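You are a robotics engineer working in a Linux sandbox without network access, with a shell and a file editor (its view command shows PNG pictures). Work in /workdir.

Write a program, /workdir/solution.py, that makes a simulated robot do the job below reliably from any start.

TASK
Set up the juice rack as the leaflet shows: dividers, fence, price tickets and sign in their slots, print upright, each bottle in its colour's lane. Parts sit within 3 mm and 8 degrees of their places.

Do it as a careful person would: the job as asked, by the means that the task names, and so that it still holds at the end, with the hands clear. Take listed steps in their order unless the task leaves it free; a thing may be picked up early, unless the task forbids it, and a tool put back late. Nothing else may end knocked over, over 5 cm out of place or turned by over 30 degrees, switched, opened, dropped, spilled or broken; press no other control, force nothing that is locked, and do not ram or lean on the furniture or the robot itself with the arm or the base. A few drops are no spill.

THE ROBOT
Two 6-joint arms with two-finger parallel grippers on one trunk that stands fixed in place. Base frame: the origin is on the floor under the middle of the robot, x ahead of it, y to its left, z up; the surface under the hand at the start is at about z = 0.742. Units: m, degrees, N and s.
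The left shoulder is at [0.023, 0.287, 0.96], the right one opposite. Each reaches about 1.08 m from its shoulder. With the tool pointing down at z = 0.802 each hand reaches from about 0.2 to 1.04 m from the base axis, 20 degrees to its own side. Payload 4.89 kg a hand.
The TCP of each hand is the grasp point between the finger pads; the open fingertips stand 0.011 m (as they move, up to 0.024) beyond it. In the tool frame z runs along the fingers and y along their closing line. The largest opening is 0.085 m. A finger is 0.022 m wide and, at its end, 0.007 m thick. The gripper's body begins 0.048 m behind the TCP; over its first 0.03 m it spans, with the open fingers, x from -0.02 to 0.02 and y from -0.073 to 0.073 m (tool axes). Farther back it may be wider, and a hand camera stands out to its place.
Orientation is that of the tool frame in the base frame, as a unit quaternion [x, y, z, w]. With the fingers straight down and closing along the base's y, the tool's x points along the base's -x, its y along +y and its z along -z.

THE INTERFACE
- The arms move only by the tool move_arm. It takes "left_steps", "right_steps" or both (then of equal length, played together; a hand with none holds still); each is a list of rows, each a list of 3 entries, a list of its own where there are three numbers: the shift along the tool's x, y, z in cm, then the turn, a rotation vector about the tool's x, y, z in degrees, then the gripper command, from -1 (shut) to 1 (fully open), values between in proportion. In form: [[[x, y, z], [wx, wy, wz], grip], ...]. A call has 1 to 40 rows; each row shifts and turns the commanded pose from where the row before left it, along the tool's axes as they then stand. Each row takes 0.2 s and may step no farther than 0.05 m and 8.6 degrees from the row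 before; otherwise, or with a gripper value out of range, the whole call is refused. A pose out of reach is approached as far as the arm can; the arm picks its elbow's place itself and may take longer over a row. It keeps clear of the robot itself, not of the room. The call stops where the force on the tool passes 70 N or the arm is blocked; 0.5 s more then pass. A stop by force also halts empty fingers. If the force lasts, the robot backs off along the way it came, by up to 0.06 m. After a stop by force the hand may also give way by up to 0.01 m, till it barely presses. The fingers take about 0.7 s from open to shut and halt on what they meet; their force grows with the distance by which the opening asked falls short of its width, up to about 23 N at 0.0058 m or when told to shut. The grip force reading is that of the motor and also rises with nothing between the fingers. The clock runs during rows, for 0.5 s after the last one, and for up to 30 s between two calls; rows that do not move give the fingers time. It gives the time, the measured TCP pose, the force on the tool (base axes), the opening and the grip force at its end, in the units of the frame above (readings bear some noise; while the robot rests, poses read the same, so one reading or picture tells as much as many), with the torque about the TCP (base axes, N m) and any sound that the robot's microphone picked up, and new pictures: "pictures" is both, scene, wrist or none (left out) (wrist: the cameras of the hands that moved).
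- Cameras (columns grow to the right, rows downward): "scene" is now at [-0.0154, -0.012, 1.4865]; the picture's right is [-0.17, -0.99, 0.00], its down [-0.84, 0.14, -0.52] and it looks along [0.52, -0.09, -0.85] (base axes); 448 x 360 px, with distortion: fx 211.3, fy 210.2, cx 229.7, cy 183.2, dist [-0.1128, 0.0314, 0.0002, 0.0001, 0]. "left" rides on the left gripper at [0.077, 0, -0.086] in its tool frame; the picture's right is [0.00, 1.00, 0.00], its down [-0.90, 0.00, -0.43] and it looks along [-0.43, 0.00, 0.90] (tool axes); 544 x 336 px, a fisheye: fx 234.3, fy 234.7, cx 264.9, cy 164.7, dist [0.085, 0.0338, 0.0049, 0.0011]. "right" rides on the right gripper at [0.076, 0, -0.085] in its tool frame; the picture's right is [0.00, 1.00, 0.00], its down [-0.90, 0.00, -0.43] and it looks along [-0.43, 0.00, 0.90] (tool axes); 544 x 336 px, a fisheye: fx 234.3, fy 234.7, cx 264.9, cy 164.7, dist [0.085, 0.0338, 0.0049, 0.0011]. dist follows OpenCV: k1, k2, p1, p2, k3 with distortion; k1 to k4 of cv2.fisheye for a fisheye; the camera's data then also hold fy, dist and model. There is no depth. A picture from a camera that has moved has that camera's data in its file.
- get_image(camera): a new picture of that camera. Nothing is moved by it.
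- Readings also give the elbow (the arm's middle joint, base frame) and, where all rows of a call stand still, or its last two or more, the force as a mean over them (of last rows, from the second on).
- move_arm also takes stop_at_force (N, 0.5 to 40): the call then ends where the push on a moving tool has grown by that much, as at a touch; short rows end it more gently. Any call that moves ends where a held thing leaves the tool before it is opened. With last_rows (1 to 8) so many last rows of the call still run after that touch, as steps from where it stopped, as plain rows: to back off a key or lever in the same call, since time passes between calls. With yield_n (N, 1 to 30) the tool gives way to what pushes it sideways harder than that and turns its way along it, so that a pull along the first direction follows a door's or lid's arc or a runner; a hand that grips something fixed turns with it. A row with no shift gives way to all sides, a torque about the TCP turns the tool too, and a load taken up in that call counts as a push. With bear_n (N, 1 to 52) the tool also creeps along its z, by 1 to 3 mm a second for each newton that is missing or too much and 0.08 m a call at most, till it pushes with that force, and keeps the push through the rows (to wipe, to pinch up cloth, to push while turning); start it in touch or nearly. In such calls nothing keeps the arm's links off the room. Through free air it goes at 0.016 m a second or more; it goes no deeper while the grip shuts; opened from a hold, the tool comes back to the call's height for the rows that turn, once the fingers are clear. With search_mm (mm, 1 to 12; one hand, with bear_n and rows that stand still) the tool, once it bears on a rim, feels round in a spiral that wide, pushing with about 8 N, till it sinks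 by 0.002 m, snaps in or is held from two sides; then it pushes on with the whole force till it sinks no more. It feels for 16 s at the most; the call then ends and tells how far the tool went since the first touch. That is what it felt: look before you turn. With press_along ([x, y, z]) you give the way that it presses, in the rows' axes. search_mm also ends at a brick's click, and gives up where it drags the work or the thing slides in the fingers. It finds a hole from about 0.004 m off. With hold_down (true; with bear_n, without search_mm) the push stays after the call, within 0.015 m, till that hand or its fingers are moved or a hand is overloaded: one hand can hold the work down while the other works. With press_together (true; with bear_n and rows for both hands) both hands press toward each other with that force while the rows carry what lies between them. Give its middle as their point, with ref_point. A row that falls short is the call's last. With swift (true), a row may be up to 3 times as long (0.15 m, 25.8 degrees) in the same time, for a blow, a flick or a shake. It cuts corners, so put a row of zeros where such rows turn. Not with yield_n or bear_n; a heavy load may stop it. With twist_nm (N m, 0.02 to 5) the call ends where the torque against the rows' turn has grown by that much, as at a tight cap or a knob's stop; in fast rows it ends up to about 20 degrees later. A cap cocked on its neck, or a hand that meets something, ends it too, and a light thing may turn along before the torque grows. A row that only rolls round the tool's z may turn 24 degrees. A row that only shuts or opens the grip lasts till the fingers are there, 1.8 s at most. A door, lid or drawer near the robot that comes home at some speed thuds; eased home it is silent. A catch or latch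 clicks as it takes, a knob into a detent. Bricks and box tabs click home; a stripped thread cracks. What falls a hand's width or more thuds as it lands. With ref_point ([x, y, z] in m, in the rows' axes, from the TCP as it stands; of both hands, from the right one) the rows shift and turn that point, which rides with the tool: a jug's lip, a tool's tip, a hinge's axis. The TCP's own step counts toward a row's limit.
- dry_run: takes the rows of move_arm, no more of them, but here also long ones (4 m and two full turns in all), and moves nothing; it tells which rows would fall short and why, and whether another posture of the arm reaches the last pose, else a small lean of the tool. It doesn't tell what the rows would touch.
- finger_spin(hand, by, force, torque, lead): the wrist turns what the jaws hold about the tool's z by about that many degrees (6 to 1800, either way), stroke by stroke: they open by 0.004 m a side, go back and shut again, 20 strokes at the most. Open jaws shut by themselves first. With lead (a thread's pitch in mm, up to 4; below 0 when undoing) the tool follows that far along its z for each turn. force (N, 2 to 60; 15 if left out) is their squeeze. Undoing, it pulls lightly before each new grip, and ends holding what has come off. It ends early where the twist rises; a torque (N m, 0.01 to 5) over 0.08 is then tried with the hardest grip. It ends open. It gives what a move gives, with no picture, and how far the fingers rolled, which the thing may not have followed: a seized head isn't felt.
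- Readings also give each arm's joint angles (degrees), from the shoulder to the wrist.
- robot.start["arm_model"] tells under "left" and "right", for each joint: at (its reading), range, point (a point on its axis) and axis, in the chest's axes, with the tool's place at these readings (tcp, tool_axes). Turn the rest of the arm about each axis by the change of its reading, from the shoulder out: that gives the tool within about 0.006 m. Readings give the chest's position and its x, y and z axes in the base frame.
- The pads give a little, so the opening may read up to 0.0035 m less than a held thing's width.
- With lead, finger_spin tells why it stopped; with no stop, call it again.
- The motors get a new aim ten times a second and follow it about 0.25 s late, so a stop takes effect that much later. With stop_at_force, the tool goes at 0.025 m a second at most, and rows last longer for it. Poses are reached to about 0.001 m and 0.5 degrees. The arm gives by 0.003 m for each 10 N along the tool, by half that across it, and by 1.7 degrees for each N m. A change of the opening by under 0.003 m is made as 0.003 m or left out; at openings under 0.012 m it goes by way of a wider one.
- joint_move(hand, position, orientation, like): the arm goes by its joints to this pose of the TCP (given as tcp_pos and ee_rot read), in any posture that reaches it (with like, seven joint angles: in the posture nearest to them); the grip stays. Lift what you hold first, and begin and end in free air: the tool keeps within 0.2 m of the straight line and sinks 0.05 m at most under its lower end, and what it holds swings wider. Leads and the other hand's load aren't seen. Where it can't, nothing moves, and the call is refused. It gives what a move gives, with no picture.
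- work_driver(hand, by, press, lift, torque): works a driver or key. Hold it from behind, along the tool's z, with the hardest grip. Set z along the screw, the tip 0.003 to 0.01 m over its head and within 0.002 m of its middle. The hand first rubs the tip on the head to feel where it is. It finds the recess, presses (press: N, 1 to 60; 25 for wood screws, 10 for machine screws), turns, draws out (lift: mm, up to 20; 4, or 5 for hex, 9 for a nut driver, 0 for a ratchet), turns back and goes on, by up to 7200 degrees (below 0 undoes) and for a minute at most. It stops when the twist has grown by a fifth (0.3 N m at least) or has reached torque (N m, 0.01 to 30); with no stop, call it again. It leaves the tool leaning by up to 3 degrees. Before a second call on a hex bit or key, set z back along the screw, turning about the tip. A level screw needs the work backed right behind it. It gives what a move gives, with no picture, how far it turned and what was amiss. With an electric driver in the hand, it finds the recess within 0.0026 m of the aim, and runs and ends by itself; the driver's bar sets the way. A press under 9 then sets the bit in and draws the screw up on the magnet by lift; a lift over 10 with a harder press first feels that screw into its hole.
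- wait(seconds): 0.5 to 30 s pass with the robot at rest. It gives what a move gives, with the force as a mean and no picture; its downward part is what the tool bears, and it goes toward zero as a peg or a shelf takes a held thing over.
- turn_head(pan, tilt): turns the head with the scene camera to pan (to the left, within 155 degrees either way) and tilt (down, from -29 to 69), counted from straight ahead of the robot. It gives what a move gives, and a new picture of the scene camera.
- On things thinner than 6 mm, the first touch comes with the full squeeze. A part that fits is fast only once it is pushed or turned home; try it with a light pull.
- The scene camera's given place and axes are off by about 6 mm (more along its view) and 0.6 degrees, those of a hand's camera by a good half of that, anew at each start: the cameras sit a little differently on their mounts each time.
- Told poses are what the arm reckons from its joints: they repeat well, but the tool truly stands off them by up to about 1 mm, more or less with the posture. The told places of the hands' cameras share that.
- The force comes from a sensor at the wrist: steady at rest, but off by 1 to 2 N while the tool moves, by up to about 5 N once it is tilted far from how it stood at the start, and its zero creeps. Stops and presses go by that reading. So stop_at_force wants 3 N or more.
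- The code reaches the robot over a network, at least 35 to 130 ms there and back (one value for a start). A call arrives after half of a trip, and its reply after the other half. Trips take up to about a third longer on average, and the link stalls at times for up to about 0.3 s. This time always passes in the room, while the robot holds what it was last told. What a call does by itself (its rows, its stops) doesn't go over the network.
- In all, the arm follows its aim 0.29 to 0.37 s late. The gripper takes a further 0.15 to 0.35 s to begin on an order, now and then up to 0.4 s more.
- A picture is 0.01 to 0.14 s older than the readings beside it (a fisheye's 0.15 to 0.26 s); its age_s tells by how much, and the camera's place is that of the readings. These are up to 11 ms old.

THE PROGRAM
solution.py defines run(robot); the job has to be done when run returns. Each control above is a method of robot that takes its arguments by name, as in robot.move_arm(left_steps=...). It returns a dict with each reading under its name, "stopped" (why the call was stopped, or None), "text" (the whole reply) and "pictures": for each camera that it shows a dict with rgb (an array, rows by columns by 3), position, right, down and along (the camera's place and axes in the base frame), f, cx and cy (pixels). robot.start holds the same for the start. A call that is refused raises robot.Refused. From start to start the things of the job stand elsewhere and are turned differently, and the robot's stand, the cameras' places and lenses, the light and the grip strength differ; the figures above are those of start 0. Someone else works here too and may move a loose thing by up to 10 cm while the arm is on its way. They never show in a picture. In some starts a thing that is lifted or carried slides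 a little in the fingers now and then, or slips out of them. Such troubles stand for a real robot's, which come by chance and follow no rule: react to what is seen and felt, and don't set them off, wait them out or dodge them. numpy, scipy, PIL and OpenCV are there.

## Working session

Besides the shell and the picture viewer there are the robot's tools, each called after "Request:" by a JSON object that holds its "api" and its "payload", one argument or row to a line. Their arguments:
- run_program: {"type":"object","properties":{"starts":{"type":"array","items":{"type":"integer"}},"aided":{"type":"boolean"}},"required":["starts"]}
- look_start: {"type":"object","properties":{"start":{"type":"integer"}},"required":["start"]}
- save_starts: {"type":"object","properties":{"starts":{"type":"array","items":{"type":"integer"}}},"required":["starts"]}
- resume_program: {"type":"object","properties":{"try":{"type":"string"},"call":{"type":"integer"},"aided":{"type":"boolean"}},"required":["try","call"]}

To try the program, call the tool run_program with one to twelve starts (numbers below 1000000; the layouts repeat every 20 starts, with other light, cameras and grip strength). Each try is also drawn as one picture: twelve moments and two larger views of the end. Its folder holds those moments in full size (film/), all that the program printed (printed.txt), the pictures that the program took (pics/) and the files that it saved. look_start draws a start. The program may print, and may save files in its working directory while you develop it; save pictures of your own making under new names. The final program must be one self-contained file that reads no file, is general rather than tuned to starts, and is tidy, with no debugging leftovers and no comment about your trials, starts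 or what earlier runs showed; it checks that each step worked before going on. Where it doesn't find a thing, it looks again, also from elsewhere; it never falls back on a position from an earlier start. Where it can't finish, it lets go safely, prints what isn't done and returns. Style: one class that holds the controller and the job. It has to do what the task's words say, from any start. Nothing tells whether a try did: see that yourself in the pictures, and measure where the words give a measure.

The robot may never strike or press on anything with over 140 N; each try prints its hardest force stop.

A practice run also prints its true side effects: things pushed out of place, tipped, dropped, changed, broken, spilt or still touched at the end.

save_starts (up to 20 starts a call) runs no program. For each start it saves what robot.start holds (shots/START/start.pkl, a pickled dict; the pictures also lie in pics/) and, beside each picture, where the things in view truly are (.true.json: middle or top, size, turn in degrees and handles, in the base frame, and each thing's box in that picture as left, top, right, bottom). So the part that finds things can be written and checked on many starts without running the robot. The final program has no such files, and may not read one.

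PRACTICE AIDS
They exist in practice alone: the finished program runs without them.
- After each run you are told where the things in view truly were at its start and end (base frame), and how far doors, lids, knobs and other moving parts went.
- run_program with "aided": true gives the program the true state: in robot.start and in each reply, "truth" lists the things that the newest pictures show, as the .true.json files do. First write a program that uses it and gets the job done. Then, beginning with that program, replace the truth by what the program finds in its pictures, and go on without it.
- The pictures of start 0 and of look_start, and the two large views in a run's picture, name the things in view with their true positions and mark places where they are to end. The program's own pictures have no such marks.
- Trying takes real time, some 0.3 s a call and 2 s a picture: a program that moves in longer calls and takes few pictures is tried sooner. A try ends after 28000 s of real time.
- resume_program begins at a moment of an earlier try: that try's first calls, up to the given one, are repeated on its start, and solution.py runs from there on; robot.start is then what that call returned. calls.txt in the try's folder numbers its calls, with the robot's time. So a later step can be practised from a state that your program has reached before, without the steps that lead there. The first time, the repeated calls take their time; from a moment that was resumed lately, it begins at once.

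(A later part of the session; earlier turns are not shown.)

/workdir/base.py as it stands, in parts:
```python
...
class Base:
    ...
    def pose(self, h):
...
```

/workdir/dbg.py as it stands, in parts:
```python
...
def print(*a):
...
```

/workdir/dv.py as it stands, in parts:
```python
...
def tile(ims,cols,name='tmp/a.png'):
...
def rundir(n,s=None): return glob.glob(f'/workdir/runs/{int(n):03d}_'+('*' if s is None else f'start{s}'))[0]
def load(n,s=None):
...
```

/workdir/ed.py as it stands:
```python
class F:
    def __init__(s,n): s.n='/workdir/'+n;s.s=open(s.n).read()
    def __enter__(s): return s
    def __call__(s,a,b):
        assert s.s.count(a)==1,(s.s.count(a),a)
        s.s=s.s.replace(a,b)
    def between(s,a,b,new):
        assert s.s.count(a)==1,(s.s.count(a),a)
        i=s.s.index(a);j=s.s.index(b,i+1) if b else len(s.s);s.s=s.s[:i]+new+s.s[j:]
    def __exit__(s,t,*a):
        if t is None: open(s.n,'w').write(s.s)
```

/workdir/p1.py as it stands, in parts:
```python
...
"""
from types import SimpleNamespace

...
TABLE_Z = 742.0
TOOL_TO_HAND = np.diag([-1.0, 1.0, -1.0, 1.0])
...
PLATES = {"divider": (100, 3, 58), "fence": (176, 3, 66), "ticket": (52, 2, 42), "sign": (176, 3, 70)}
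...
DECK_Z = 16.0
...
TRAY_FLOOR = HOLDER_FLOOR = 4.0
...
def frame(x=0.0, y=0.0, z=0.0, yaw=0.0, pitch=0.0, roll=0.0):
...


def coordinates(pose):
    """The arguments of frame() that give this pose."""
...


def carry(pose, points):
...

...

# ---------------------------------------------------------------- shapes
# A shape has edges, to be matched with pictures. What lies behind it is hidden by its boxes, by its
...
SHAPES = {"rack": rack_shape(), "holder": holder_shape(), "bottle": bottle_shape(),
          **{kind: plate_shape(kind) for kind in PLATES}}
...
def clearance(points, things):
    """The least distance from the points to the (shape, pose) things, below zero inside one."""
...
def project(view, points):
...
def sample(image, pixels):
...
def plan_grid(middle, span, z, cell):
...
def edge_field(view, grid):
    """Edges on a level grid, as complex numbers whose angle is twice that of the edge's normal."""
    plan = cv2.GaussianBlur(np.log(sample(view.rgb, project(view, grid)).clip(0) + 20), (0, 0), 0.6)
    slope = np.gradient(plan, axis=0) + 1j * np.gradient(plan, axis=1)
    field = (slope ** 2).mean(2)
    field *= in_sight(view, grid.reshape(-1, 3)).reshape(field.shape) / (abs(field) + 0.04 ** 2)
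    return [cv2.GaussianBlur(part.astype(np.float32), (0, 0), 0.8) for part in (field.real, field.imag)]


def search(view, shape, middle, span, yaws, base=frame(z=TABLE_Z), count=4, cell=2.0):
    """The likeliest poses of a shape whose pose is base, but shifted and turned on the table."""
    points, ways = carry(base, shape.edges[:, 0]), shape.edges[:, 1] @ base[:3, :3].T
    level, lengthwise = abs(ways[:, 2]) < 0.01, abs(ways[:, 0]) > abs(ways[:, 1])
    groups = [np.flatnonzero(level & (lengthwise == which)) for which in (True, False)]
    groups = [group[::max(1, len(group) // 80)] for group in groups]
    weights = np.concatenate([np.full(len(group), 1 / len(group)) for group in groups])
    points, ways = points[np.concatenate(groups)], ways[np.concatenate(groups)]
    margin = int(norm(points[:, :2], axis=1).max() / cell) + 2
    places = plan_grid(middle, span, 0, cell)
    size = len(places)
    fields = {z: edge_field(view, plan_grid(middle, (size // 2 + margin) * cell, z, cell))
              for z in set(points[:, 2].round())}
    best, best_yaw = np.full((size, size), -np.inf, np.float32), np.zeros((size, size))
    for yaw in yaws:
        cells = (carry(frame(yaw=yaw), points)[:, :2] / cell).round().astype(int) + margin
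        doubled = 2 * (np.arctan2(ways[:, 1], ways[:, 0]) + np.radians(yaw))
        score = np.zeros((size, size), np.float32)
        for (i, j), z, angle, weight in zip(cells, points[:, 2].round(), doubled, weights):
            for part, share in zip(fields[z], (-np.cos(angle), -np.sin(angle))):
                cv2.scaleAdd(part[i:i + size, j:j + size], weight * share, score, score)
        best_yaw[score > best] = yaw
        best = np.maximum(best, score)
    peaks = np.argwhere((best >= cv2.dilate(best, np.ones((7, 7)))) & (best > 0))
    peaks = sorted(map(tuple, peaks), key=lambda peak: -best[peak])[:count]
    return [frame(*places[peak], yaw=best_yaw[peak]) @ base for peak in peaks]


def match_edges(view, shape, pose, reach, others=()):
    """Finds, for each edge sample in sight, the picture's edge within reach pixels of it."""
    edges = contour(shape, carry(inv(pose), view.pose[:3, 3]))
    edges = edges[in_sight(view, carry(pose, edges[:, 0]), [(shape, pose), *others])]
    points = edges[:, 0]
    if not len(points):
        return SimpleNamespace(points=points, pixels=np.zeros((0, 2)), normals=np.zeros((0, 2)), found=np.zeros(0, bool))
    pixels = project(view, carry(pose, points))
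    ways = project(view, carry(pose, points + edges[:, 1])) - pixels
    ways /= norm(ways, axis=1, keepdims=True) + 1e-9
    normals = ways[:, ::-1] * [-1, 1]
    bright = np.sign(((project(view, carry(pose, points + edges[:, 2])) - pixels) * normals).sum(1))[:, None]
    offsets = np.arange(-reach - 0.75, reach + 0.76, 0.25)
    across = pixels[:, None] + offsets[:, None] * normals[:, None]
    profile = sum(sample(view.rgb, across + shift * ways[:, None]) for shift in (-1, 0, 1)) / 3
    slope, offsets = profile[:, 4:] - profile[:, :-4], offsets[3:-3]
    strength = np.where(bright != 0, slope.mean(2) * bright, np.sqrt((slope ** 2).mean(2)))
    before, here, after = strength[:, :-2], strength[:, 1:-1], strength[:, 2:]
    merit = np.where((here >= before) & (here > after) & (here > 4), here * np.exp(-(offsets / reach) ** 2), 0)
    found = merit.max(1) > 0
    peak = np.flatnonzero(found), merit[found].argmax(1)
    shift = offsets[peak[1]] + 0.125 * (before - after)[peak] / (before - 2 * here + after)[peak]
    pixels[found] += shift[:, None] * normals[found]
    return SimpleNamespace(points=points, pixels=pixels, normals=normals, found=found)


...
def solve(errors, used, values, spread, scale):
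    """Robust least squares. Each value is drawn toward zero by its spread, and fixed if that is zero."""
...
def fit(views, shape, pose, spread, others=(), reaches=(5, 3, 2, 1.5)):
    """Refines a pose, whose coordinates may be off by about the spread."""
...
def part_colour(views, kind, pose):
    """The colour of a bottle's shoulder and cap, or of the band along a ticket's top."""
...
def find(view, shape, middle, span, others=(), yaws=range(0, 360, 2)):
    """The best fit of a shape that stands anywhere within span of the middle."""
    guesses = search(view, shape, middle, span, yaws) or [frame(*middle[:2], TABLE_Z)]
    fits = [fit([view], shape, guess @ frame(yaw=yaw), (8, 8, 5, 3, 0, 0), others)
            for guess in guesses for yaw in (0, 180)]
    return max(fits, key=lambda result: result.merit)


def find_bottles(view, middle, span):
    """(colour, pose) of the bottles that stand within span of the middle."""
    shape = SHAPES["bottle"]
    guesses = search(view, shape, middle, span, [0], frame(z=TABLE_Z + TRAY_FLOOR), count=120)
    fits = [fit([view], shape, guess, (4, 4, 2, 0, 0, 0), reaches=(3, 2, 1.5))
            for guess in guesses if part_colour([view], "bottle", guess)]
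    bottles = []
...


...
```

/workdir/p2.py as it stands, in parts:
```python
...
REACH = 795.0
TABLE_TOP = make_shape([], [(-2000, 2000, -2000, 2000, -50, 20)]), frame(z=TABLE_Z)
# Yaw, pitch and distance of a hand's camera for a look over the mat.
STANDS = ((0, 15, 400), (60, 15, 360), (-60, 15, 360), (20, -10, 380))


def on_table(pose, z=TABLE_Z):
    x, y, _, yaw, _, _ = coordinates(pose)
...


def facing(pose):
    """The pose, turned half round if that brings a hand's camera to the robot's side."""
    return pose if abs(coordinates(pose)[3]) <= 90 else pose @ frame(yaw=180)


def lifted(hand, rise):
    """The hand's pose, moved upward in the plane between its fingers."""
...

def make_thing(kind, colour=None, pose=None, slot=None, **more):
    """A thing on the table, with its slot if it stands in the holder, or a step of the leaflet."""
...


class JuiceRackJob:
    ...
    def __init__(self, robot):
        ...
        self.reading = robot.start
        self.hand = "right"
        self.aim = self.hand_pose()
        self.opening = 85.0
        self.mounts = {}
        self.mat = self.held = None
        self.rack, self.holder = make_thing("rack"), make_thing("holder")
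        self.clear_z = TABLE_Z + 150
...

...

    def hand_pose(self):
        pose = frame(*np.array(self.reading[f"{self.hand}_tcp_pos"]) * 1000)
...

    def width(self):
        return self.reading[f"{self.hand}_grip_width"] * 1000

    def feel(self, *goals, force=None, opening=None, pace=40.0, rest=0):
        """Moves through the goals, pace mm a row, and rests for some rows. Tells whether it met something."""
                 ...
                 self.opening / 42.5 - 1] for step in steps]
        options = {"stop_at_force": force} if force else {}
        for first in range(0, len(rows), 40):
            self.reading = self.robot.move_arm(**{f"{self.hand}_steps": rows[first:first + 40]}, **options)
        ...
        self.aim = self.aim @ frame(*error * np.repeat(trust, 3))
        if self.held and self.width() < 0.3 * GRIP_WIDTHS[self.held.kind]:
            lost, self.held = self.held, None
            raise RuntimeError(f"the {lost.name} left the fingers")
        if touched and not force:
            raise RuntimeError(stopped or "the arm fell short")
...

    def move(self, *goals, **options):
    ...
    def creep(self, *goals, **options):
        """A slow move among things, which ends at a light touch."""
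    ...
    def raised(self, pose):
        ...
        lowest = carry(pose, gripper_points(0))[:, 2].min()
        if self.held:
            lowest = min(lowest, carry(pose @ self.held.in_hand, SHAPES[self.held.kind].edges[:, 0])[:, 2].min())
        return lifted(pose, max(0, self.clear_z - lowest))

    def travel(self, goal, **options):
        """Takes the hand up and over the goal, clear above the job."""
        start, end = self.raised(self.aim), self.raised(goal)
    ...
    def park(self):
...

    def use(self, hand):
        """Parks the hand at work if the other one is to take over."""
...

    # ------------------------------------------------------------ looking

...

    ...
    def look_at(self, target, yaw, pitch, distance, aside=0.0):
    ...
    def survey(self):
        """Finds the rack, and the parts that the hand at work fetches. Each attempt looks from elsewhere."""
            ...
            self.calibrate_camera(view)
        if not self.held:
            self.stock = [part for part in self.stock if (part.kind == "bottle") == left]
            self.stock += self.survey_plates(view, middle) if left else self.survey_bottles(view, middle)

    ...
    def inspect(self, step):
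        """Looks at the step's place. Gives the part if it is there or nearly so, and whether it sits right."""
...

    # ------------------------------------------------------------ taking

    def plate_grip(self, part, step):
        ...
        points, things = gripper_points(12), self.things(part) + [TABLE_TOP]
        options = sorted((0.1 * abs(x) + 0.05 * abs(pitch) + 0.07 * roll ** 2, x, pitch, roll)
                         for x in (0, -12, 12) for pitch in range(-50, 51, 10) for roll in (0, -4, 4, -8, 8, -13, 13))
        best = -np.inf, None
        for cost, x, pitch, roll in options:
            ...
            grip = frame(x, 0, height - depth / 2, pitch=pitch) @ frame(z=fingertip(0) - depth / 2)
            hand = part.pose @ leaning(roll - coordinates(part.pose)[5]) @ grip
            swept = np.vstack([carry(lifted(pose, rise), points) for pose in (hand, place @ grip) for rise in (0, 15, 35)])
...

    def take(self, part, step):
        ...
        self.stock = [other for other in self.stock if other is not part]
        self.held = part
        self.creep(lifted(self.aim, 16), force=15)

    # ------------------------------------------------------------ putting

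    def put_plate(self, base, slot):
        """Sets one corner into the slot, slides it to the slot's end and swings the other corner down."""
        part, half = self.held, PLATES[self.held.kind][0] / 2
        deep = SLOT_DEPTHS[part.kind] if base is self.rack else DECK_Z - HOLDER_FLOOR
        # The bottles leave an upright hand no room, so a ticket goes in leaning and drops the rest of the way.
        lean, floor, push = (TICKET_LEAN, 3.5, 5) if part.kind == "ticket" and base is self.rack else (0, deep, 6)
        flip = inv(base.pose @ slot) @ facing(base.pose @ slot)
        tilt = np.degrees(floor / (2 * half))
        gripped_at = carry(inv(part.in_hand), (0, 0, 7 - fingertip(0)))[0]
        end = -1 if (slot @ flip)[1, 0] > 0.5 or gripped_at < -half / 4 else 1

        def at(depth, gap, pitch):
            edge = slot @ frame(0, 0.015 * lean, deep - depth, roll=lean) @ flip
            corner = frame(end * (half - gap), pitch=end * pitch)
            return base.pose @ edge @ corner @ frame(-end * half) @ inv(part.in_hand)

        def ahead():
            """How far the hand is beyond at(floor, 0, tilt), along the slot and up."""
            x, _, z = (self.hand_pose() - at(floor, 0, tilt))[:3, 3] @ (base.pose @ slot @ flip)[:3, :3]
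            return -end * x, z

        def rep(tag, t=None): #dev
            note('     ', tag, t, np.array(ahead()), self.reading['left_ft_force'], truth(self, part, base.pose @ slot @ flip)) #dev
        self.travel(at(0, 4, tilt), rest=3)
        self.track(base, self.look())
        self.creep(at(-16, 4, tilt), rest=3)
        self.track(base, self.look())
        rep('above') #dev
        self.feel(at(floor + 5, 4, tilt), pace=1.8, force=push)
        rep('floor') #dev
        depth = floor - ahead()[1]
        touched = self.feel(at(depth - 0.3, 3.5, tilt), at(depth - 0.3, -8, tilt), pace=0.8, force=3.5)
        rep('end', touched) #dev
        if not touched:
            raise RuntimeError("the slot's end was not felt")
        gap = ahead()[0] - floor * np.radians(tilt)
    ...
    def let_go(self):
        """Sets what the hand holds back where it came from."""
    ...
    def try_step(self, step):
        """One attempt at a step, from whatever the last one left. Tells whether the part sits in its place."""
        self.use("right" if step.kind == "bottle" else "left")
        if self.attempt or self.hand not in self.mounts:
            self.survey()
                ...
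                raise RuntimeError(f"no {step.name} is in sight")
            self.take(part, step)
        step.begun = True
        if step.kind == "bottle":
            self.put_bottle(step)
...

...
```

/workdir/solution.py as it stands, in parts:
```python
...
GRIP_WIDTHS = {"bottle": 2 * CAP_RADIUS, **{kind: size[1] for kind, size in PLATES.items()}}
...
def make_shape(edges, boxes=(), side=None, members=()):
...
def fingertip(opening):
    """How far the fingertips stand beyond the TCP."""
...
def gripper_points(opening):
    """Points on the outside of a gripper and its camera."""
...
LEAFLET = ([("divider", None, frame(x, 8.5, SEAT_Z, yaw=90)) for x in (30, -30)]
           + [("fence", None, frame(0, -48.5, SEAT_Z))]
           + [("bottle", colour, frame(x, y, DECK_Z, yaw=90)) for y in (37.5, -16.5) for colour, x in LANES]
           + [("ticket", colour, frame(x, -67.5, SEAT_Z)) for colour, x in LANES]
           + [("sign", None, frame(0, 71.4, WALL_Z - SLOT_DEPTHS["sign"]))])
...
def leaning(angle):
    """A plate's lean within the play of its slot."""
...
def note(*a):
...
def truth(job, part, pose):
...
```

View /workdir/tmp/a.png

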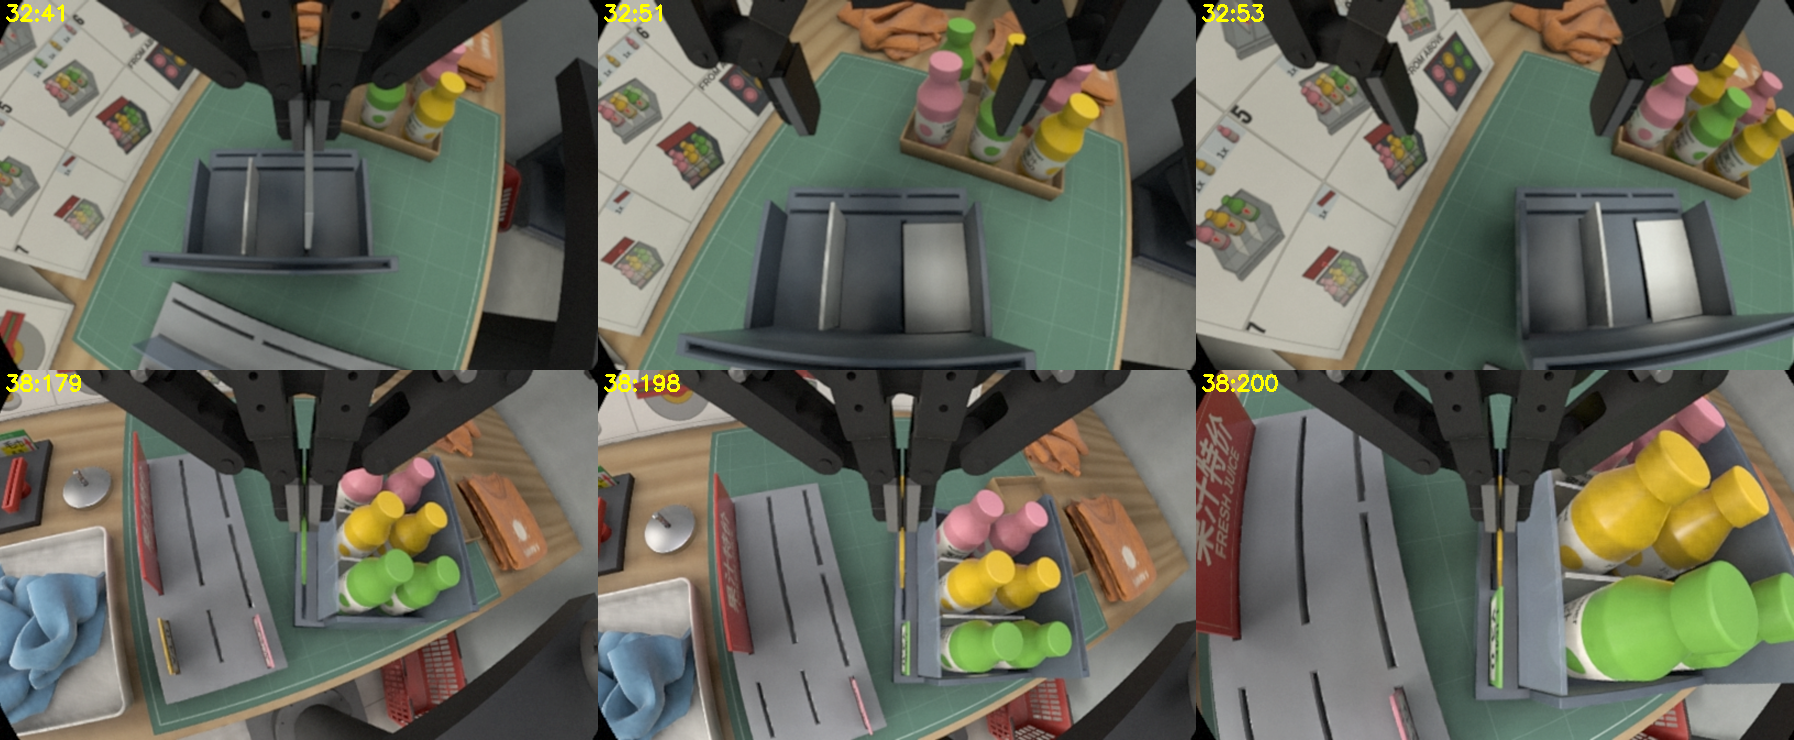

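```bash
cd /workdir && cp p1.py tmp/p1_v17.py && cp p2.py tmp/p2_v17.py && python - <<'E'
from ed import F
with F('p1.py') as r:
    r.between('def search(view','def match_edges','''def search(views, shape, middle, span, yaws, bases=(frame(z=TABLE_Z),), count=4, cell=2.0):
    """The likeliest poses of a shape whose pose is one of the bases, but shifted and turned on the table."""
    margin = int(max(norm(carry(base, shape.edges[:, 0])[:, :2], axis=1).max() for base in bases) / cell) + 2
    places = plan_grid(middle, span, 0, cell)
    size, poses = len(places), []

    @cache
    def field(z):
        return sum(edge_field(view, plan_grid(middle, (size // 2 + margin) * cell, z, cell)) for view in views)

    for base in bases:
        points, ways = carry(base, shape.edges[:, 0]), shape.edges[:, 1] @ base[:3, :3].T
        level, lengthwise = abs(ways[:, 2]) < 0.8, abs(ways[:, 0]) > abs(ways[:, 1])
        groups = [np.flatnonzero(level & (lengthwise == which)) for which in (True, False)]
        groups = [group[::max(1, len(group) // 80)] for group in groups]
        weights = np.concatenate([np.full(len(group), 1 / len(group)) for group in groups])
        points, ways = points[np.concatenate(groups)], ways[np.concatenate(groups)]
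        best, best_yaw = np.full((size, size), -np.inf, np.float32), np.zeros((size, size))
        for yaw in yaws:
            cells = (carry(frame(yaw=yaw), points)[:, :2] / cell).round().astype(int) + margin
            doubled = 2 * (np.arctan2(ways[:, 1], ways[:, 0]) + np.radians(yaw))
            score = np.zeros((size, size), np.float32)
            for (i, j), z, angle, weight in zip(cells, points[:, 2].round(), doubled, weights):
                for part, share in zip(field(z), (-np.cos(angle), -np.sin(angle))):
                    cv2.scaleAdd(part[i:i + size, j:j + size], weight * share, score, score)
            best_yaw[score > best] = yaw
            best = np.maximum(best, score)
        peaks = np.argwhere((best >= cv2.dilate(best, np.ones((7, 7)))) & (best > 0))
        peaks = sorted(map(tuple, peaks), key=lambda peak: -best[peak])[:count]
        poses += [frame(*places[peak], yaw=best_yaw[peak]) @ base for peak in peaks]
    return poses


''')
    r("return [cv2.GaussianBlur(part.astype(np.float32), (0, 0), 0.8) for part in (field.real, field.imag)]","return np.array([cv2.GaussianBlur(part.astype(np.float32), (0, 0), 0.8) for part in (field.real, field.imag)])")
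    r("search(view, shape, middle, span, yaws) or","search([view], shape, middle, span, yaws) or")
    r("search(view, shape, middle, span, [0], frame(z=TABLE_Z + TRAY_FLOOR), count=120)","search([view], shape, middle, span, [0], [frame(z=TABLE_Z + TRAY_FLOOR)], count=120)")
    r("from types import","from functools import cache\nfrom types import")
E
python --version
cat > t9.py <<'E'
from dv import *
from multiprocessing import Pool
D=pickle.load(open(os.environ.get('SET','tmp/drops.pkl'),'rb'))
def cands(views,kind,middle,span,others):
    shape=SHAPES[kind];length,thick,height=PLATES[kind]
    tilts=[frame(roll=roll)@frame(z=-height/2) for roll in (90,78,66,54,42,28,14,0)]+[frame(pitch=np.degrees(rise/length),roll=90)@frame(z=-height/2) for rise in (12,24)]
    bases=[frame(z=TABLE_Z+floor-carry(t,shape.edges[:,0])[:,2].min())@t for t in tilts for floor in (0,DECK_Z)]
    t0=time.time()
    G=search(views,shape,middle,span,range(0,360,3),bases,count=3)
    t1=time.time()
    R=[fit(views,shape,g,(4,4,4,5,5,5),others,(4,3,2,1.5)) for g in G]
    return R,t1-t0,time.time()-t1
def one(k):
    d=D[k];R,a,b=cands(d['views'],d['kind'],d['target'],110,d['things']);h=PLATES[d['kind']][2]
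    err=lambda r:norm(carry(r.pose,(0,0,h/2))-np.array(d['t']['centre'])*1000)
    good=[r for r in R if err(r)<2.5];bad=[r for r in R if err(r)>=2.5]
    f=lambda r:f"{r.share:.2f} {r.quality:.2f} n{sum(len(m.points) for m in r.matches)} e{err(r):.1f}" if r else '-'
    g=max(good,key=lambda r:r.merit,default=None);w=max(bad,key=lambda r:r.merit,default=None)
    print(k,d['kind'],d['t']['tilt'],len(good),f(g),'|',f(w),f'{a:.0f}+{b:.0f}s',flush=True)
    return R
if __name__=='__main__':
    K=[int(a) for a in sys.argv[1:]] or range(len(D))
    with Pool(2) as p: out=p.map(one,K,1)
    pickle.dump(dict(zip(K,out)),open('tmp/t9.pkl','wb'))
E
OMP_NUM_THREADS=1 python t9.py | sort -n
```

```text
Python 3.13.15
0 divider 56 3 0.90 0.81 n249 e1.1 | 0.96 0.87 n111 e44.6 11+2s
1 divider 56 5 0.86 0.73 n284 e0.8 | 0.92 0.93 n89 e101.5 12+3s
2 ticket 87 3 0.91 0.84 n191 e0.8 | 0.85 0.67 n121 e7.5 5+2s
3 ticket 15 0 - | 0.92 0.80 n118 e76.0 7+4s
4 sign 78 5 0.89 0.82 n550 e1.1 | 0.87 0.59 n50 e114.4 13+5s
5 divider 56 2 0.89 0.77 n152 e1.5 | 0.93 0.94 n57 e27.8 11+4s
6 divider 88 2 0.85 0.73 n357 e2.0 | 0.63 0.53 n328 e140.6 10+4s
7 fence 88 6 0.85 0.81 n548 e2.2 | 0.57 0.41 n251 e101.6 14+3s
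8 ticket 90 3 0.81 0.64 n220 e2.1 | 0.86 0.79 n107 e62.3 7+3s
9 ticket 88 4 0.94 0.91 n288 e1.5 | 0.82 0.69 n138 e6.7 7+2s
10 ticket 90 3 0.96 0.95 n264 e1.5 | 0.87 0.53 n35 e121.8 6+3s
11 sign 14 0 - | 0.77 0.58 n320 e81.5 16+5s
12 divider 90 9 0.96 0.88 n370 e1.1 | 0.85 0.80 n83 e90.5 12+4s
13 divider 7 0 - | 0.92 0.83 n299 e119.3 9+2s
14 fence 7 0 - | 0.71 0.60 n123 e50.3 12+4s
15 ticket 81 7 0.89 0.82 n288 e1.2 | 0.80 0.66 n73 e137.7 5+2s
16 ticket 0 2 0.82 0.73 n182 e1.8 | 0.81 0.52 n81 e31.5 5+4s
17 ticket 90 2 0.84 0.77 n266 e1.4 | 0.95 0.92 n205 e138.4 7+4s
18 sign 0 0 - | 0.55 0.46 n427 e5.3 13+3s
19 divider 110 7 0.81 0.72 n391 e1.3 | 0.88 0.67 n80 e96.4 11+2s
20 divider 90 0 - | 0.89 0.82 n301 e149.7 11+4s
21 fence 5 0 - | 0.59 0.46 n312 e35.2 15+4s
22 ticket 0 1 0.85 0.73 n232 e1.4 | 0.83 0.65 n80 e95.7 6+2s
23 ticket 90 3 0.87 0.76 n250 e0.7 | 0.89 0.76 n102 e8.1 5+2s
24 ticket 90 3 0.91 0.86 n227 e0.9 | 0.87 0.79 n237 e106.7 5+2s
25 sign 90 6 0.91 0.87 n607 e0.5 | 0.74 0.51 n403 e4.3 14+4s
26 divider 90 7 0.98 0.98 n390 e0.7 | 0.95 0.60 n57 e71.8 9+2s
27 divider 90 8 0.92 0.89 n394 e0.8 | 0.92 0.91 n63 e100.8 8+2s
28 fence 91 5 0.79 0.69 n369 e2.1 | 0.68 0.52 n251 e6.6 13+3s
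29 ticket 17 0 - | 0.86 0.83 n112 e47.5 5+2s
30 ticket 117 4 0.79 0.71 n287 e0.8 | 0.79 0.65 n167 e6.0 5+2s
31 divider 9 0 - | 0.83 0.78 n108 e101.3 8+3s
32 divider 0 1 0.82 0.57 n318 e0.7 | 0.97 0.98 n111 e109.1 10+3s
33 fence 47 2 0.83 0.64 n270 e1.3 | 0.90 0.64 n175 e59.5 10+3s
34 ticket 90 3 0.77 0.72 n198 e0.6 | 0.87 0.76 n116 e7.1 5+2s
35 ticket 90 3 0.92 0.86 n209 e1.5 | 0.77 0.68 n251 e3.3 5+3s
36 ticket 0 1 0.83 0.81 n212 e1.3 | 0.88 0.74 n110 e51.1 5+2s
```

```bash
cd /workdir && python - <<'E'
from dv import *
D=pickle.load(open('tmp/drops.pkl','rb'));O=pickle.load(open('tmp/t9.pkl','rb'));ims=[]
for k,R in O.items():
    d=D[k];l,t,h=PLATES[d['kind']]
    if d['kind'] not in('ticket','sign'): continue
    good=[r for r in R if norm(carry(r.pose,(0,0,h/2))-np.array(d['t']['centre'])*1000)<2.5]
    if not good: continue
    p=max(good,key=lambda r:r.merit).pose
    v=max(d['views'],key=lambda v:abs((lambda e:e[1]/norm(e))(carry(inv(p),v.pose[:3,3]))))
    s=np.sign(carry(inv(p),v.pose[:3,3])[1]);st=.25 if l<60 else .4
    x,z=np.meshgrid(np.arange(-l/2,l/2,st if l<60 else .84),np.arange(h,0,-st));P=np.stack([x,x*0+s*t/2,z],-1)
    ims.append(sample(v.rgb,project(v,carry(p,P))).clip(0,255)[:,:,::-1].astype(np.uint8))
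tile(ims,6)
E
```

```text
(no output)
```

View /workdir/tmp/a.png

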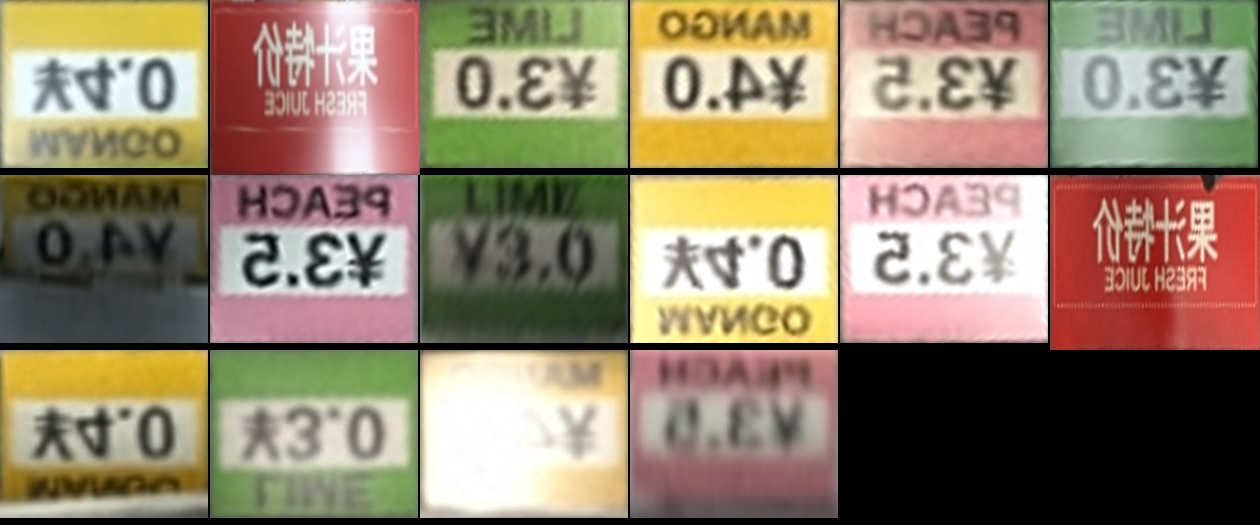

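```bash
cd /workdir && cat > tmp/x.py <<'E'
from dv import *
D=pickle.load(open('tmp/drops.pkl','rb'));O=pickle.load(open('tmp/t9.pkl','rb'));ims=[]
for k,R in O.items():
    d=D[k];kind=d['kind'];l,t,h=PLATES[kind];E=SHAPES[kind].edges[:,0]
    err=lambda r:norm(carry(r.pose,(0,0,h/2))-np.array(d['t']['centre'])*1000)
    prev=[np.array(e['t']['centre'])*1000 for e in D[:k] if e['s']==d['s']]
    for r in R:
        r.n=r.share*sum(len(m.points) for m in r.matches)/len(E)/4
        r.low=carry(r.pose,E)[:,2].min()-742
        r.cl=clearance(carry(r.pose,[(x*l,0,h/2) for x in (-.4,0,.4)]),d['things'])
        r.col=part_colour(d['views'],kind,r.pose)
    R=[r for r in R if r.low>-4 and r.cl>-1 and r.col==d['colour'] and all(norm(carry(r.pose,(0,0,h/2))-p)>12 for p in prev)]
    f=lambda r:f"{r.merit:.2f} n{r.n:.2f} low{r.low:.1f} cl{r.cl:.1f} e{err(r):.1f}" if r else '-'
    key=lambda r:r.merit+2*r.n
    print(k,kind,d['t']['tilt'],f(max([r for r in R if err(r)<2.5],key=key,default=None)),'|',f(max([r for r in R if err(r)>=2.5],key=key,default=None)))
E
python - < tmp/x.py
```

```text
0 divider 56 1.71 n0.35 low13.0 cl14.3 e1.1 | 1.09 n0.22 low13.1 cl10.1 e4.8
1 divider 56 1.56 n0.42 low13.4 cl14.6 e0.8 | 1.17 n0.33 low13.3 cl10.4 e4.5
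2 ticket 87 1.75 n0.45 low15.9 cl1.8 e0.8 | 1.16 n0.48 low15.1 cl11.9 e11.3
3 ticket 15 - | 1.28 n0.34 low0.7 cl5.9 e10.3
4 sign 78 1.68 n0.51 low15.8 cl14.9 e1.1 | 1.16 n0.34 low13.0 cl13.4 e7.1
5 divider 56 1.60 n0.37 low13.2 cl14.5 e1.3 | 1.27 n0.31 low13.2 cl10.4 e5.2
6 divider 88 1.57 n0.47 low-0.3 cl6.6 e2.0 | 1.17 n0.32 low13.0 cl-0.9 e140.6
7 fence 88 1.66 n0.48 low15.0 cl2.6 e2.2 | 0.97 n0.41 low14.8 cl9.8 e5.5
8 ticket 90 1.45 n0.46 low13.8 cl-0.1 e2.1 | 1.41 n0.49 low16.2 cl2.7 e2.6
9 ticket 88 1.85 n0.71 low16.3 cl2.7 e1.5 | 1.09 n0.43 low14.4 cl8.1 e29.4
10 ticket 90 1.91 n0.66 low-0.8 cl22.2 e1.5 | 1.14 n0.46 low-1.6 cl21.6 e4.1
11 sign 14 - | 1.16 n0.31 low15.1 cl66.9 e131.6
12 divider 90 1.84 n0.55 low15.5 cl15.1 e1.1 | 1.33 n0.49 low14.0 cl17.0 e3.0
13 divider 7 - | 0.87 n0.27 low13.3 cl5.4 e112.6
14 fence 7 - | 1.05 n0.22 low4.6 cl11.9 e118.4
15 ticket 81 1.71 n0.67 low0.8 cl9.9 e1.2 | 1.04 n0.43 low-1.4 cl15.0 e7.5
16 ticket 0 1.55 n0.39 low3.1 cl8.1 e1.8 | 0.81 n0.25 low0.9 cl3.9 e13.0
17 ticket 90 1.61 n0.58 low16.2 cl2.1 e1.4 | 1.06 n0.42 low14.7 cl1.1 e3.1
18 sign 0 - | 0.94 n0.28 low0.0 cl60.6 e139.0
19 divider 110 1.53 n0.49 low-0.3 cl2.5 e1.3 | 1.32 n0.36 low6.6 cl5.0 e3.4
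20 divider 90 - | 0.96 n0.41 low13.8 cl20.8 e146.8
21 fence 5 - | 0.99 n0.24 low-2.9 cl6.6 e111.1
22 ticket 0 1.58 n0.51 low14.6 cl19.6 e1.4 | 1.15 n0.36 low13.2 cl18.0 e4.5
23 ticket 90 1.64 n0.57 low15.2 cl0.6 e0.7 | 1.13 n0.47 low15.5 cl16.3 e17.6
24 ticket 90 1.75 n0.57 low-1.5 cl21.6 e0.9 | 1.23 n0.45 low-3.6 cl23.7 e6.2
25 sign 90 1.78 n0.55 low18.2 cl3.8 e0.5 | 1.16 n0.39 low17.1 cl3.2 e39.1
26 divider 90 1.95 n0.65 low16.1 cl1.8 e0.8 | 1.14 n0.46 low14.7 cl1.8 e3.9
27 divider 90 1.81 n0.57 low16.1 cl2.0 e0.8 | 0.86 n0.33 low16.5 cl11.0 e8.7
28 fence 91 1.49 n0.30 low13.3 cl0.8 e2.1 | 0.81 n0.34 low15.0 cl11.2 e9.8
29 ticket 17 - | 0.86 n0.23 low-1.9 cl3.1 e11.7
30 ticket 117 1.50 n0.59 low-0.0 cl17.1 e0.8 | 1.15 n0.50 low17.2 cl19.4 e11.1
31 divider 9 - | 0.87 n0.28 low5.2 cl18.3 e12.8
32 divider 0 1.39 n0.41 low4.0 cl17.0 e0.7 | 0.80 n0.14 low8.2 cl3.7 e124.4
33 fence 47 1.45 n0.30 low13.7 cl19.3 e0.9 | 1.09 n0.20 low12.6 cl-0.8 e21.3
34 ticket 90 1.45 n0.42 low14.4 cl-0.2 e0.4 | 0.96 n0.38 low15.8 cl11.9 e11.7
35 ticket 90 1.78 n0.50 low-1.1 cl21.7 e1.5 | 1.45 n0.50 low-2.1 cl22.3 e3.3
36 ticket 0 1.64 n0.46 low15.7 cl20.8 e1.3 | 1.05 n0.41 low14.6 cl1.4 e32.6
```

```bash
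cd /workdir && python - <<'E'
from ed import F
s=open('p2.py').read()
i=s.index('def on_table');j=s.index('def make_thing')
blk=s[i:j];open('p2.py','w').write(s[:i]+s[j:])
with F('p1.py') as r:
    r('# ---------------------------------------------------------------- shapes',blk+'# ---------------------------------------------------------------- shapes')
E
OMP_NUM_THREADS=1 python t10.py | sort -n
cat > ik.py <<'E'
from dv import *
R0=pickle.load(open(rundir(17,21)+'/log.pkl','rb'))[0][2];M=R0['arm_model']
def fk(h,q,links=False):
    m=M[h];T=np.eye(4);P=[]
    for a,p,ax,qq in zip(m['at'],m['point'],m['axis'],q):
        p=np.array(p)*1000+(0,0,960);S=np.eye(4);S[:3,:3]=Rotation.from_rotvec(np.array(ax)*(qq-a),degrees=True).as_matrix();S[:3,3]=p-S[:3,:3]@p;P.append(carry(T,p));T=T@S
    E=frame(*np.array(m['tcp'])*1000+(0,0,960));E[:3,:3]=np.array(m['tool_axes']).T
    return np.array(P) if links else T@E@TOOL_TO_HAND
def err(A,B): return np.r_[(B-A)[:3,3],3*Rotation.from_matrix(B[:3,:3]@A[:3,:3].T).as_rotvec(degrees=True)]
def ik(h,goal,q=None):
    q=np.array(M[h]['at'],float) if q is None else q.copy();a=coordinates(fk(h,q));b=coordinates(goal)
    for u in np.linspace(0,1,25):
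        G=frame(*a+(b-a)*u)
        for _ in range(2):
            A=fk(h,q);J=np.stack([err(A,fk(h,q+.1*e))/.1 for e in np.eye(7)],1);q+=np.linalg.solve(J.T@J+1e-3*np.eye(7),J.T@err(A,G))
    return q,norm(err(fk(h,q),goal))
if __name__=='__main__':
    for x,y in ((450,0),(550,0),(400,-60),(620,60)):
        for yaw in (0,20):
            O=frame(x,y,1030,yaw,roll=45);print(x,y,yaw,'R',ik('right',O)[0].round())
            for spin in (0,90,-90,-179):
                q,e=ik('left',O@frame(roll=-90)@frame(yaw=spin));print('   ',spin,q.round(),round(e))
E
python ik.py
```

```text
0 divider 56 1.71 [-0.2 -1.  -0.5] [180.  -0.  57.]
1 divider 56 1.56 [-0.1 -0.7 -0.3] [180.  -0.  57.]
2 ticket 87 1.78 [-0.2 -0.7 -1. ] [-0.  0. 90.] 0.199 0.009
3 ticket 15 1.28 [-6.8 -0.1 -7.8] [1. 4. 4.] 0.06 0.0
4 sign 78 1.68 [-0.1 -1.  -0.3] [-176.   -0.   78.] 0.084 0.018
5 divider 56 1.6 [-1.2  0.4 -0.5] [-179.   -0.   57.]
6 divider 88 1.57 [-1.9 -0.6 -0.4] [-73.  13.  92.]
7 fence 88 None
8 ticket 90 1.41 [-1.8 -0.5  1.8] [ 7.  0. 86.] 0.197 0.021
9 ticket 88 1.85 [-1.1  0.4  0.9] [22.  1. 86.] 0.349 0.021
10 ticket 90 1.91 [-1.5 -0.3  0. ] [150.  -0.  90.] 0.231 0.017
11 sign 14 None
12 divider 90 1.84 [-1.   0.3  0.5] [-6.  0. 90.]
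13 divider 7 None
14 fence 7 None
15 ticket 81 1.71 [-1.   0.4  0.6] [ 10. -13.  80.] 0.204 0.019
16 ticket 0 1.55 [-0.  -1.7 -0.5] [179.   1.   6.] 0.197 0.0
17 ticket 90 1.61 [-0.2  0.7  0. ] [180.   0.  90.] 0.393 0.009
18 sign 0 None
19 divider 110 1.53 [ 0.9 -0.7 -0.4] [ 10.  -3. 110.]
20 divider 90 None
21 fence 5 None
22 ticket 0 1.58 [-0.1 -0.4 -1.3] [162.   0.   1.] 0.142 0.039
23 ticket 90 1.64 [ 0.7 -0.3  0. ] [-0.  0. 90.] 0.436 0.007
24 ticket 90 1.75 [ 0.7 -0.6  0. ] [ 3.  0. 90.] 0.268 0.009
25 sign 90 1.77 [ 0.2 -0.4 -2.5] [-170.    0.   90.] 0.129 0.014
26 divider 90 1.95 [-0.2 -0.1  0.5] [44.  0. 90.]
27 divider 90 1.79 [-0.2 -0.7  0.3] [-12.  -2.  90.]
28 fence 91 None
29 ticket 17 None
30 ticket 117 1.5 [-0.3  0.3  0.7] [-178.   -1.  113.] 0.183 0.018
31 divider 9 None
32 divider 0 1.39 [ 0.6 -0.1  0. ] [-2.  0.  2.]
33 fence 47 1.45 [ 0.8 -0.1 -0.3] [178.   0.  52.]
34 ticket 90 1.45 [-0.  -0.4  0. ] [-11.   0.  90.] 0.126 0.012
35 ticket 90 1.78 [ 0.9 -0.7  0. ] [-1.  0. 90.] 0.136 0.016
36 ticket 0 1.64 [ 0.7  1.  -0.2] [-3.  0.  3.] 0.074 0.036
450 0 0 R [ 16.   2.  -0. 120. 137.  47.  22.]
    0 [ 16.   2.  -0. 120. 137.  47.  22.] 0
    90 [ 16.   2.   0. 120. 137.  47. 112.] 0
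    -90 [ 16.   2.   0. 120. 137.  47. -68.] 0
    -179 [  16.    2.   -0.  120.  137.   47. -157.] 0
450 0 20 R [ 15.   7.   0. 110. 111.  45.  -7.]
    0 [ 19.   0.   0. 127. 160.  57.  49.] 0
    90 [ 19.   0.  -0. 127. 160.  57. 139.] 0
    -90 [ 19.   0.   0. 127. 160.  57. -41.] 0
    -179 [  19.    0.    0.  127.  160.   57. -130.] 0
550 0 0 R [ 13.  13.   0. 107. 132.  46.  18.]
    0 [ 13.  13.   0. 107. 132.  46.  18.] 0
    90 [ 13.  13.   0. 107. 132.  46. 108.] 0
    -90 [ 13.  13.   0. 107. 132.  46. -72.] 0
    -179 [  13.   13.   -0.  107.  132.   46. -161.] 0
550 0 20 R [ 13.  18.  -0.  95. 105.  45. -11.]
    0 [ 16.  11.   0. 115. 156.  55.  45.] 0
    90 [ 16.  11.  -0. 115. 156.  55. 135.] 0
    -90 [ 16.  11.   0. 115. 156.  55. -45.] 0
    -179 [  16.   11.    0.  115.  156.   55. -134.] 0
400 -60 0 R [  9. -10.  -0. 130. 128.  46.  12.]
    0 [ 25.   3.  -0. 121. 148.  50.  34.] 0
    90 [ 25.   3.   0. 121. 148.  50. 124.] 0
    -90 [ 25.   3.  -0. 121. 148.  50. -56.] 0
    -179 [  25.    3.    0.  121.  148.   50. -145.] 0
400 -60 20 R [  9.  -4.   0. 119. 104.  46. -15.]
    0 [ 30.   2.  -0. 126. 166.  63.  60.] 0
    90 [ 30.   2.  -0. 126. 166.  63. 150.] 0
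    -90 [ 30.   2.   0. 126. 166.  63. -30.] 0
    -179 [  30.    2.    0.  126.  166.   63. -119.] 0
620 60 0 R [ 17.  25.  -0.  91. 132.  47.  23.]
    0 [  6.  17.  -0.  99. 122.  45.   8.] 0
    90 [  6.  17.   0.  99. 122.  45.  98.] 0
    -90 [  6.  17.  -0.  99. 122.  45. -82.] 0
    -179 [   6.   17.   -0.   99.  122.   45. -171.] 0
620 60 20 R [ 16.  30.  -0.  78. 104.  45.  -5.]
    0 [  7.  14.  -0. 109. 148.  51.  36.] 0
    90 [  7.  14.   0. 109. 148.  51. 126.] 0
    -90 [  7.  14.   0. 109. 148.  51. -54.] 0
    -179 [   7.   14.    0.  109.  148.   51. -143.] 0
```

```bash
cd /workdir && python - <<'E'
from ed import F
with F('p2.py') as r:
    r('''        self.hand = "right"
        self.aim = self.hand_pose()
        self.opening = 85.0
        self.mounts = {}
        self.mat = self.held = None
''','''        self.hand, self.aim, self.opening, self.held = "right", self.hand_pose("right"), 85.0, None
        self.idle = "left", self.hand_pose("left"), 85.0, None
        self.mounts = {}
        self.mat = self.last_held_at = None
''')
    r.between('    def hand_pose','    def width','''    def hand_pose(self, hand=None):
        hand = hand or self.hand
        pose = frame(*np.array(self.reading[f"{hand}_tcp_pos"]) * 1000)
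        pose[:3, :3] = Rotation.from_quat(self.reading[f"{hand}_ee_rot"]).as_matrix()
        return pose @ TOOL_TO_HAND

''')
    r('def feel(self, *goals, force=None, opening=None, pace=40.0, rest=0):','def feel(self, *goals, force=None, opening=None, pace=40.0, rest=0, **options):')
    r('''        options = {"stop_at_force": force} if force else {}
''','''        if force:
            options["stop_at_force"] = force
''')
    r('''        if self.held and self.width() < 0.3 * GRIP_WIDTHS[self.held.kind]:
            lost, self.held = self.held, None
            raise RuntimeError(f"the {lost.name} left the fingers")
''','''        if self.held:
            self.last_held_at = np.r_[pose[:2, 3], TABLE_Z + DECK_Z]
            if self.width() < 0.3 * GRIP_WIDTHS[self.held.kind]:
                lost, self.held = self.held, None
                raise RuntimeError(f"the {lost.name} left the fingers")
''')
    r.between('    def use(self','    # ------------------------------------------------------------ looking','''    def swap(self):
        """Gives the work to the other hand, while this one holds still."""
        state = self.hand, self.aim, self.opening, self.held
        (self.hand, self.aim, self.opening, self.held), self.idle = self.idle, state

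    def use(self, hand):
        if hand != self.hand:
            self.park()
            self.swap()

''')
    r('''    # ------------------------------------------------------------ taking
''','''    def seek(self, step):
        """Looks all round the place where a plate was lost. Gives the plate as it is found there."""
        middle = self.holder.pose[:3, 3] if self.last_held_at is None else self.last_held_at
        views = [self.look_at(middle, *stand) for stand in SEEK_STANDS]
        result = find_fallen(views, step.kind, step.colour, middle, 110, self.things(), (0, DECK_Z))
        note('seek', *([result.merit, coordinates(result.pose), truth(self, step, result.pose)] if result else [])) #dev
        return result and make_thing(step.kind, step.colour, result.pose)

    # ------------------------------------------------------------ taking
''')
    r('''(20, -10, 380))
''','''(20, -10, 380))
SEEK_STANDS = ((0, 15, 250, -110), (0, 15, 250, 110), (0, -15, 270, 0), (70, 15, 250, -60))
''')
    r('''        options = sorted((0.1 * abs(x) + 0.05 * abs(pitch) + 0.07 * roll ** 2, x, pitch, roll)
                         for x in (0, -12, 12) for pitch in range(-50, 51, 10) for roll in (0, -4, 4, -8, 8, -13, 13))
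''','''        own_roll = coordinates(part.pose)[5]
        rolls = [roll for roll in (0, -4, 4, -8, 8, -13, 13) if abs(roll - own_roll) < 20] or [own_roll]
        options = sorted((0.1 * abs(x) + 0.05 * abs(pitch) + 0.07 * roll ** 2, x, pitch, roll)
                         for x in (0, -12, 12) for pitch in range(-50, 51, 10) for roll in rolls)
''')
    r('leaning(roll - coordinates(part.pose)[5])','leaning(roll - own_roll)')
    r('''        self.held = part
        self.creep(lifted(self.aim, 16), force=15)
''','''        self.held = part

    def edge_grip(self, kind, pose):
        """The roomiest grip on two edges of a lying plate that leaves its top free: room, width, hand's pose."""
        length, thickness, height = PLATES[kind]
        options = [(height, end * x, 0) for x in (length / 2 - 5, *np.arange(34, length / 2 - 10, 16)) for end in (-1, 1)]
        options += [(length, 0, 90)] * (length < 75)
        things, grips = self.things() + [TABLE], []
        for width, x, yaw in options:
            hand = facing(pose @ frame(x, fingertip(width + 6) - thickness / 2, height / 2, roll=-90) @ frame(yaw=yaw))
            room = clearance(np.vstack([carry(hand @ frame(z=rise), gripper_points(width + 6)) for rise in (4, 30)]), things)
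            grips.append((min(room, 5) - 0.01 * abs(x), width, hand))
        return max(grips, key=lambda grip: grip[0])

    def pinch_up(self, part, width, hand):
        """Takes a lying plate by its edges, squeezing it only lightly."""
        self.travel(hand, opening=width + 6, rest=2)
        self.creep(hand @ frame(z=10), rest=2)
        touched = self.feel(hand @ frame(z=-4), pace=1, force=3.5)
        note('  pinch', touched, coordinates(inv(hand) @ self.hand_pose()), self.reading['left_ft_force']) #dev
        self.move(self.aim @ frame(z=1.2 * touched), opening=width - 3, rest=5)
        note('  width', self.width(), self.reading['left_grasp_force'], self.reading['left_ft_force']) #dev
        part.in_hand, self.held = inv(hand) @ part.pose, part
        self.creep(hand @ frame(z=20), force=15)
        note('  width', self.width(), self.reading['left_grasp_force'], truth(self, part, self.hand_pose() @ part.in_hand)) #dev

    def hand_over(self, step):
        """Passes a plate that the left hand holds by its edges into the right hand's usual grip."""
        part, clear_z = self.held, self.clear_z
        offer = frame(*self.mat + (-50, 0, 270), yaw=15, roll=45)
        try:
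            self.travel(offer @ inv(part.in_hand), rest=3)
            note('  offer', self.width(), truth(self, part, self.hand_pose() @ part.in_hand)) #dev
            self.swap()
            self.clear_z = offer[2, 3] + 70
            self.take(make_thing(part.kind, part.colour, offer), step)
        except RuntimeError:
            self.use("left")
            self.let_go()
            raise
        finally:
            self.clear_z = clear_z
        self.swap()
        self.held = None
        self.move(opening=self.opening + 13)
        self.move(self.aim @ frame(z=60), pace=15)
        self.use("right")
''')
    r('''        self.use("right" if step.kind == "bottle" else "left")
        if self.attempt''','''        if not self.held:
            self.use("right" if step.kind == "bottle" else "left")
        if self.attempt''')
    r('''            self.take(part, step)
        step.begun''','''            self.take(part, step)
            self.creep(lifted(self.aim, 16), force=15)
        step.begun''')
    r('''TABLE_TOP = ''','''TABLE = make_shape([], [(-2000, 2000, -2000, 2000, -50, 0)]), frame(z=TABLE_Z)
TABLE_TOP = ''')
s=open('res.py').read()
s=s.replace("    if abs(coord","    other = 'left' if self.hand == 'right' else 'right'\n    if self.idle[0] != other or abs(coordinates(inv(self.idle[1]) @ self.hand_pose(other))).max() > 1.5: self.idle = other, self.hand_pose(other), 85, None\n    if abs(coord")
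open('res.py','w').write(s)
E
cat > tmp/r1.py <<'E'
def script(self):
    kind,colour,place=LEAFLET[0];step=make_thing(kind,colour,place=place)
    self.last_held_at=np.array([float(x) for x in TARGET.split()])
    part=self.seek(step)
    room,width,hand=self.edge_grip(part.kind,part.pose);note('edge',room,width,coordinates(inv(part.pose)@hand))
    self.use('right');self.survey();self.use('left')
    self.pinch_up(part,width,hand)
    self.hand_over(step)
    self.put_plate(self.rack,step.place)
    note(self.inspect(step)[1])
E
echo "TARGET='$(grep -m1 DROP runs/016_start19/notes.txt | cut -d'|' -f2)'" >> tmp/r1.py; python res.py 16 19 31 tmp/r1.py; python -m pyflakes solution.py
```

```text
016_start19 31 get_image
python3.13: No module named pyflakes
```

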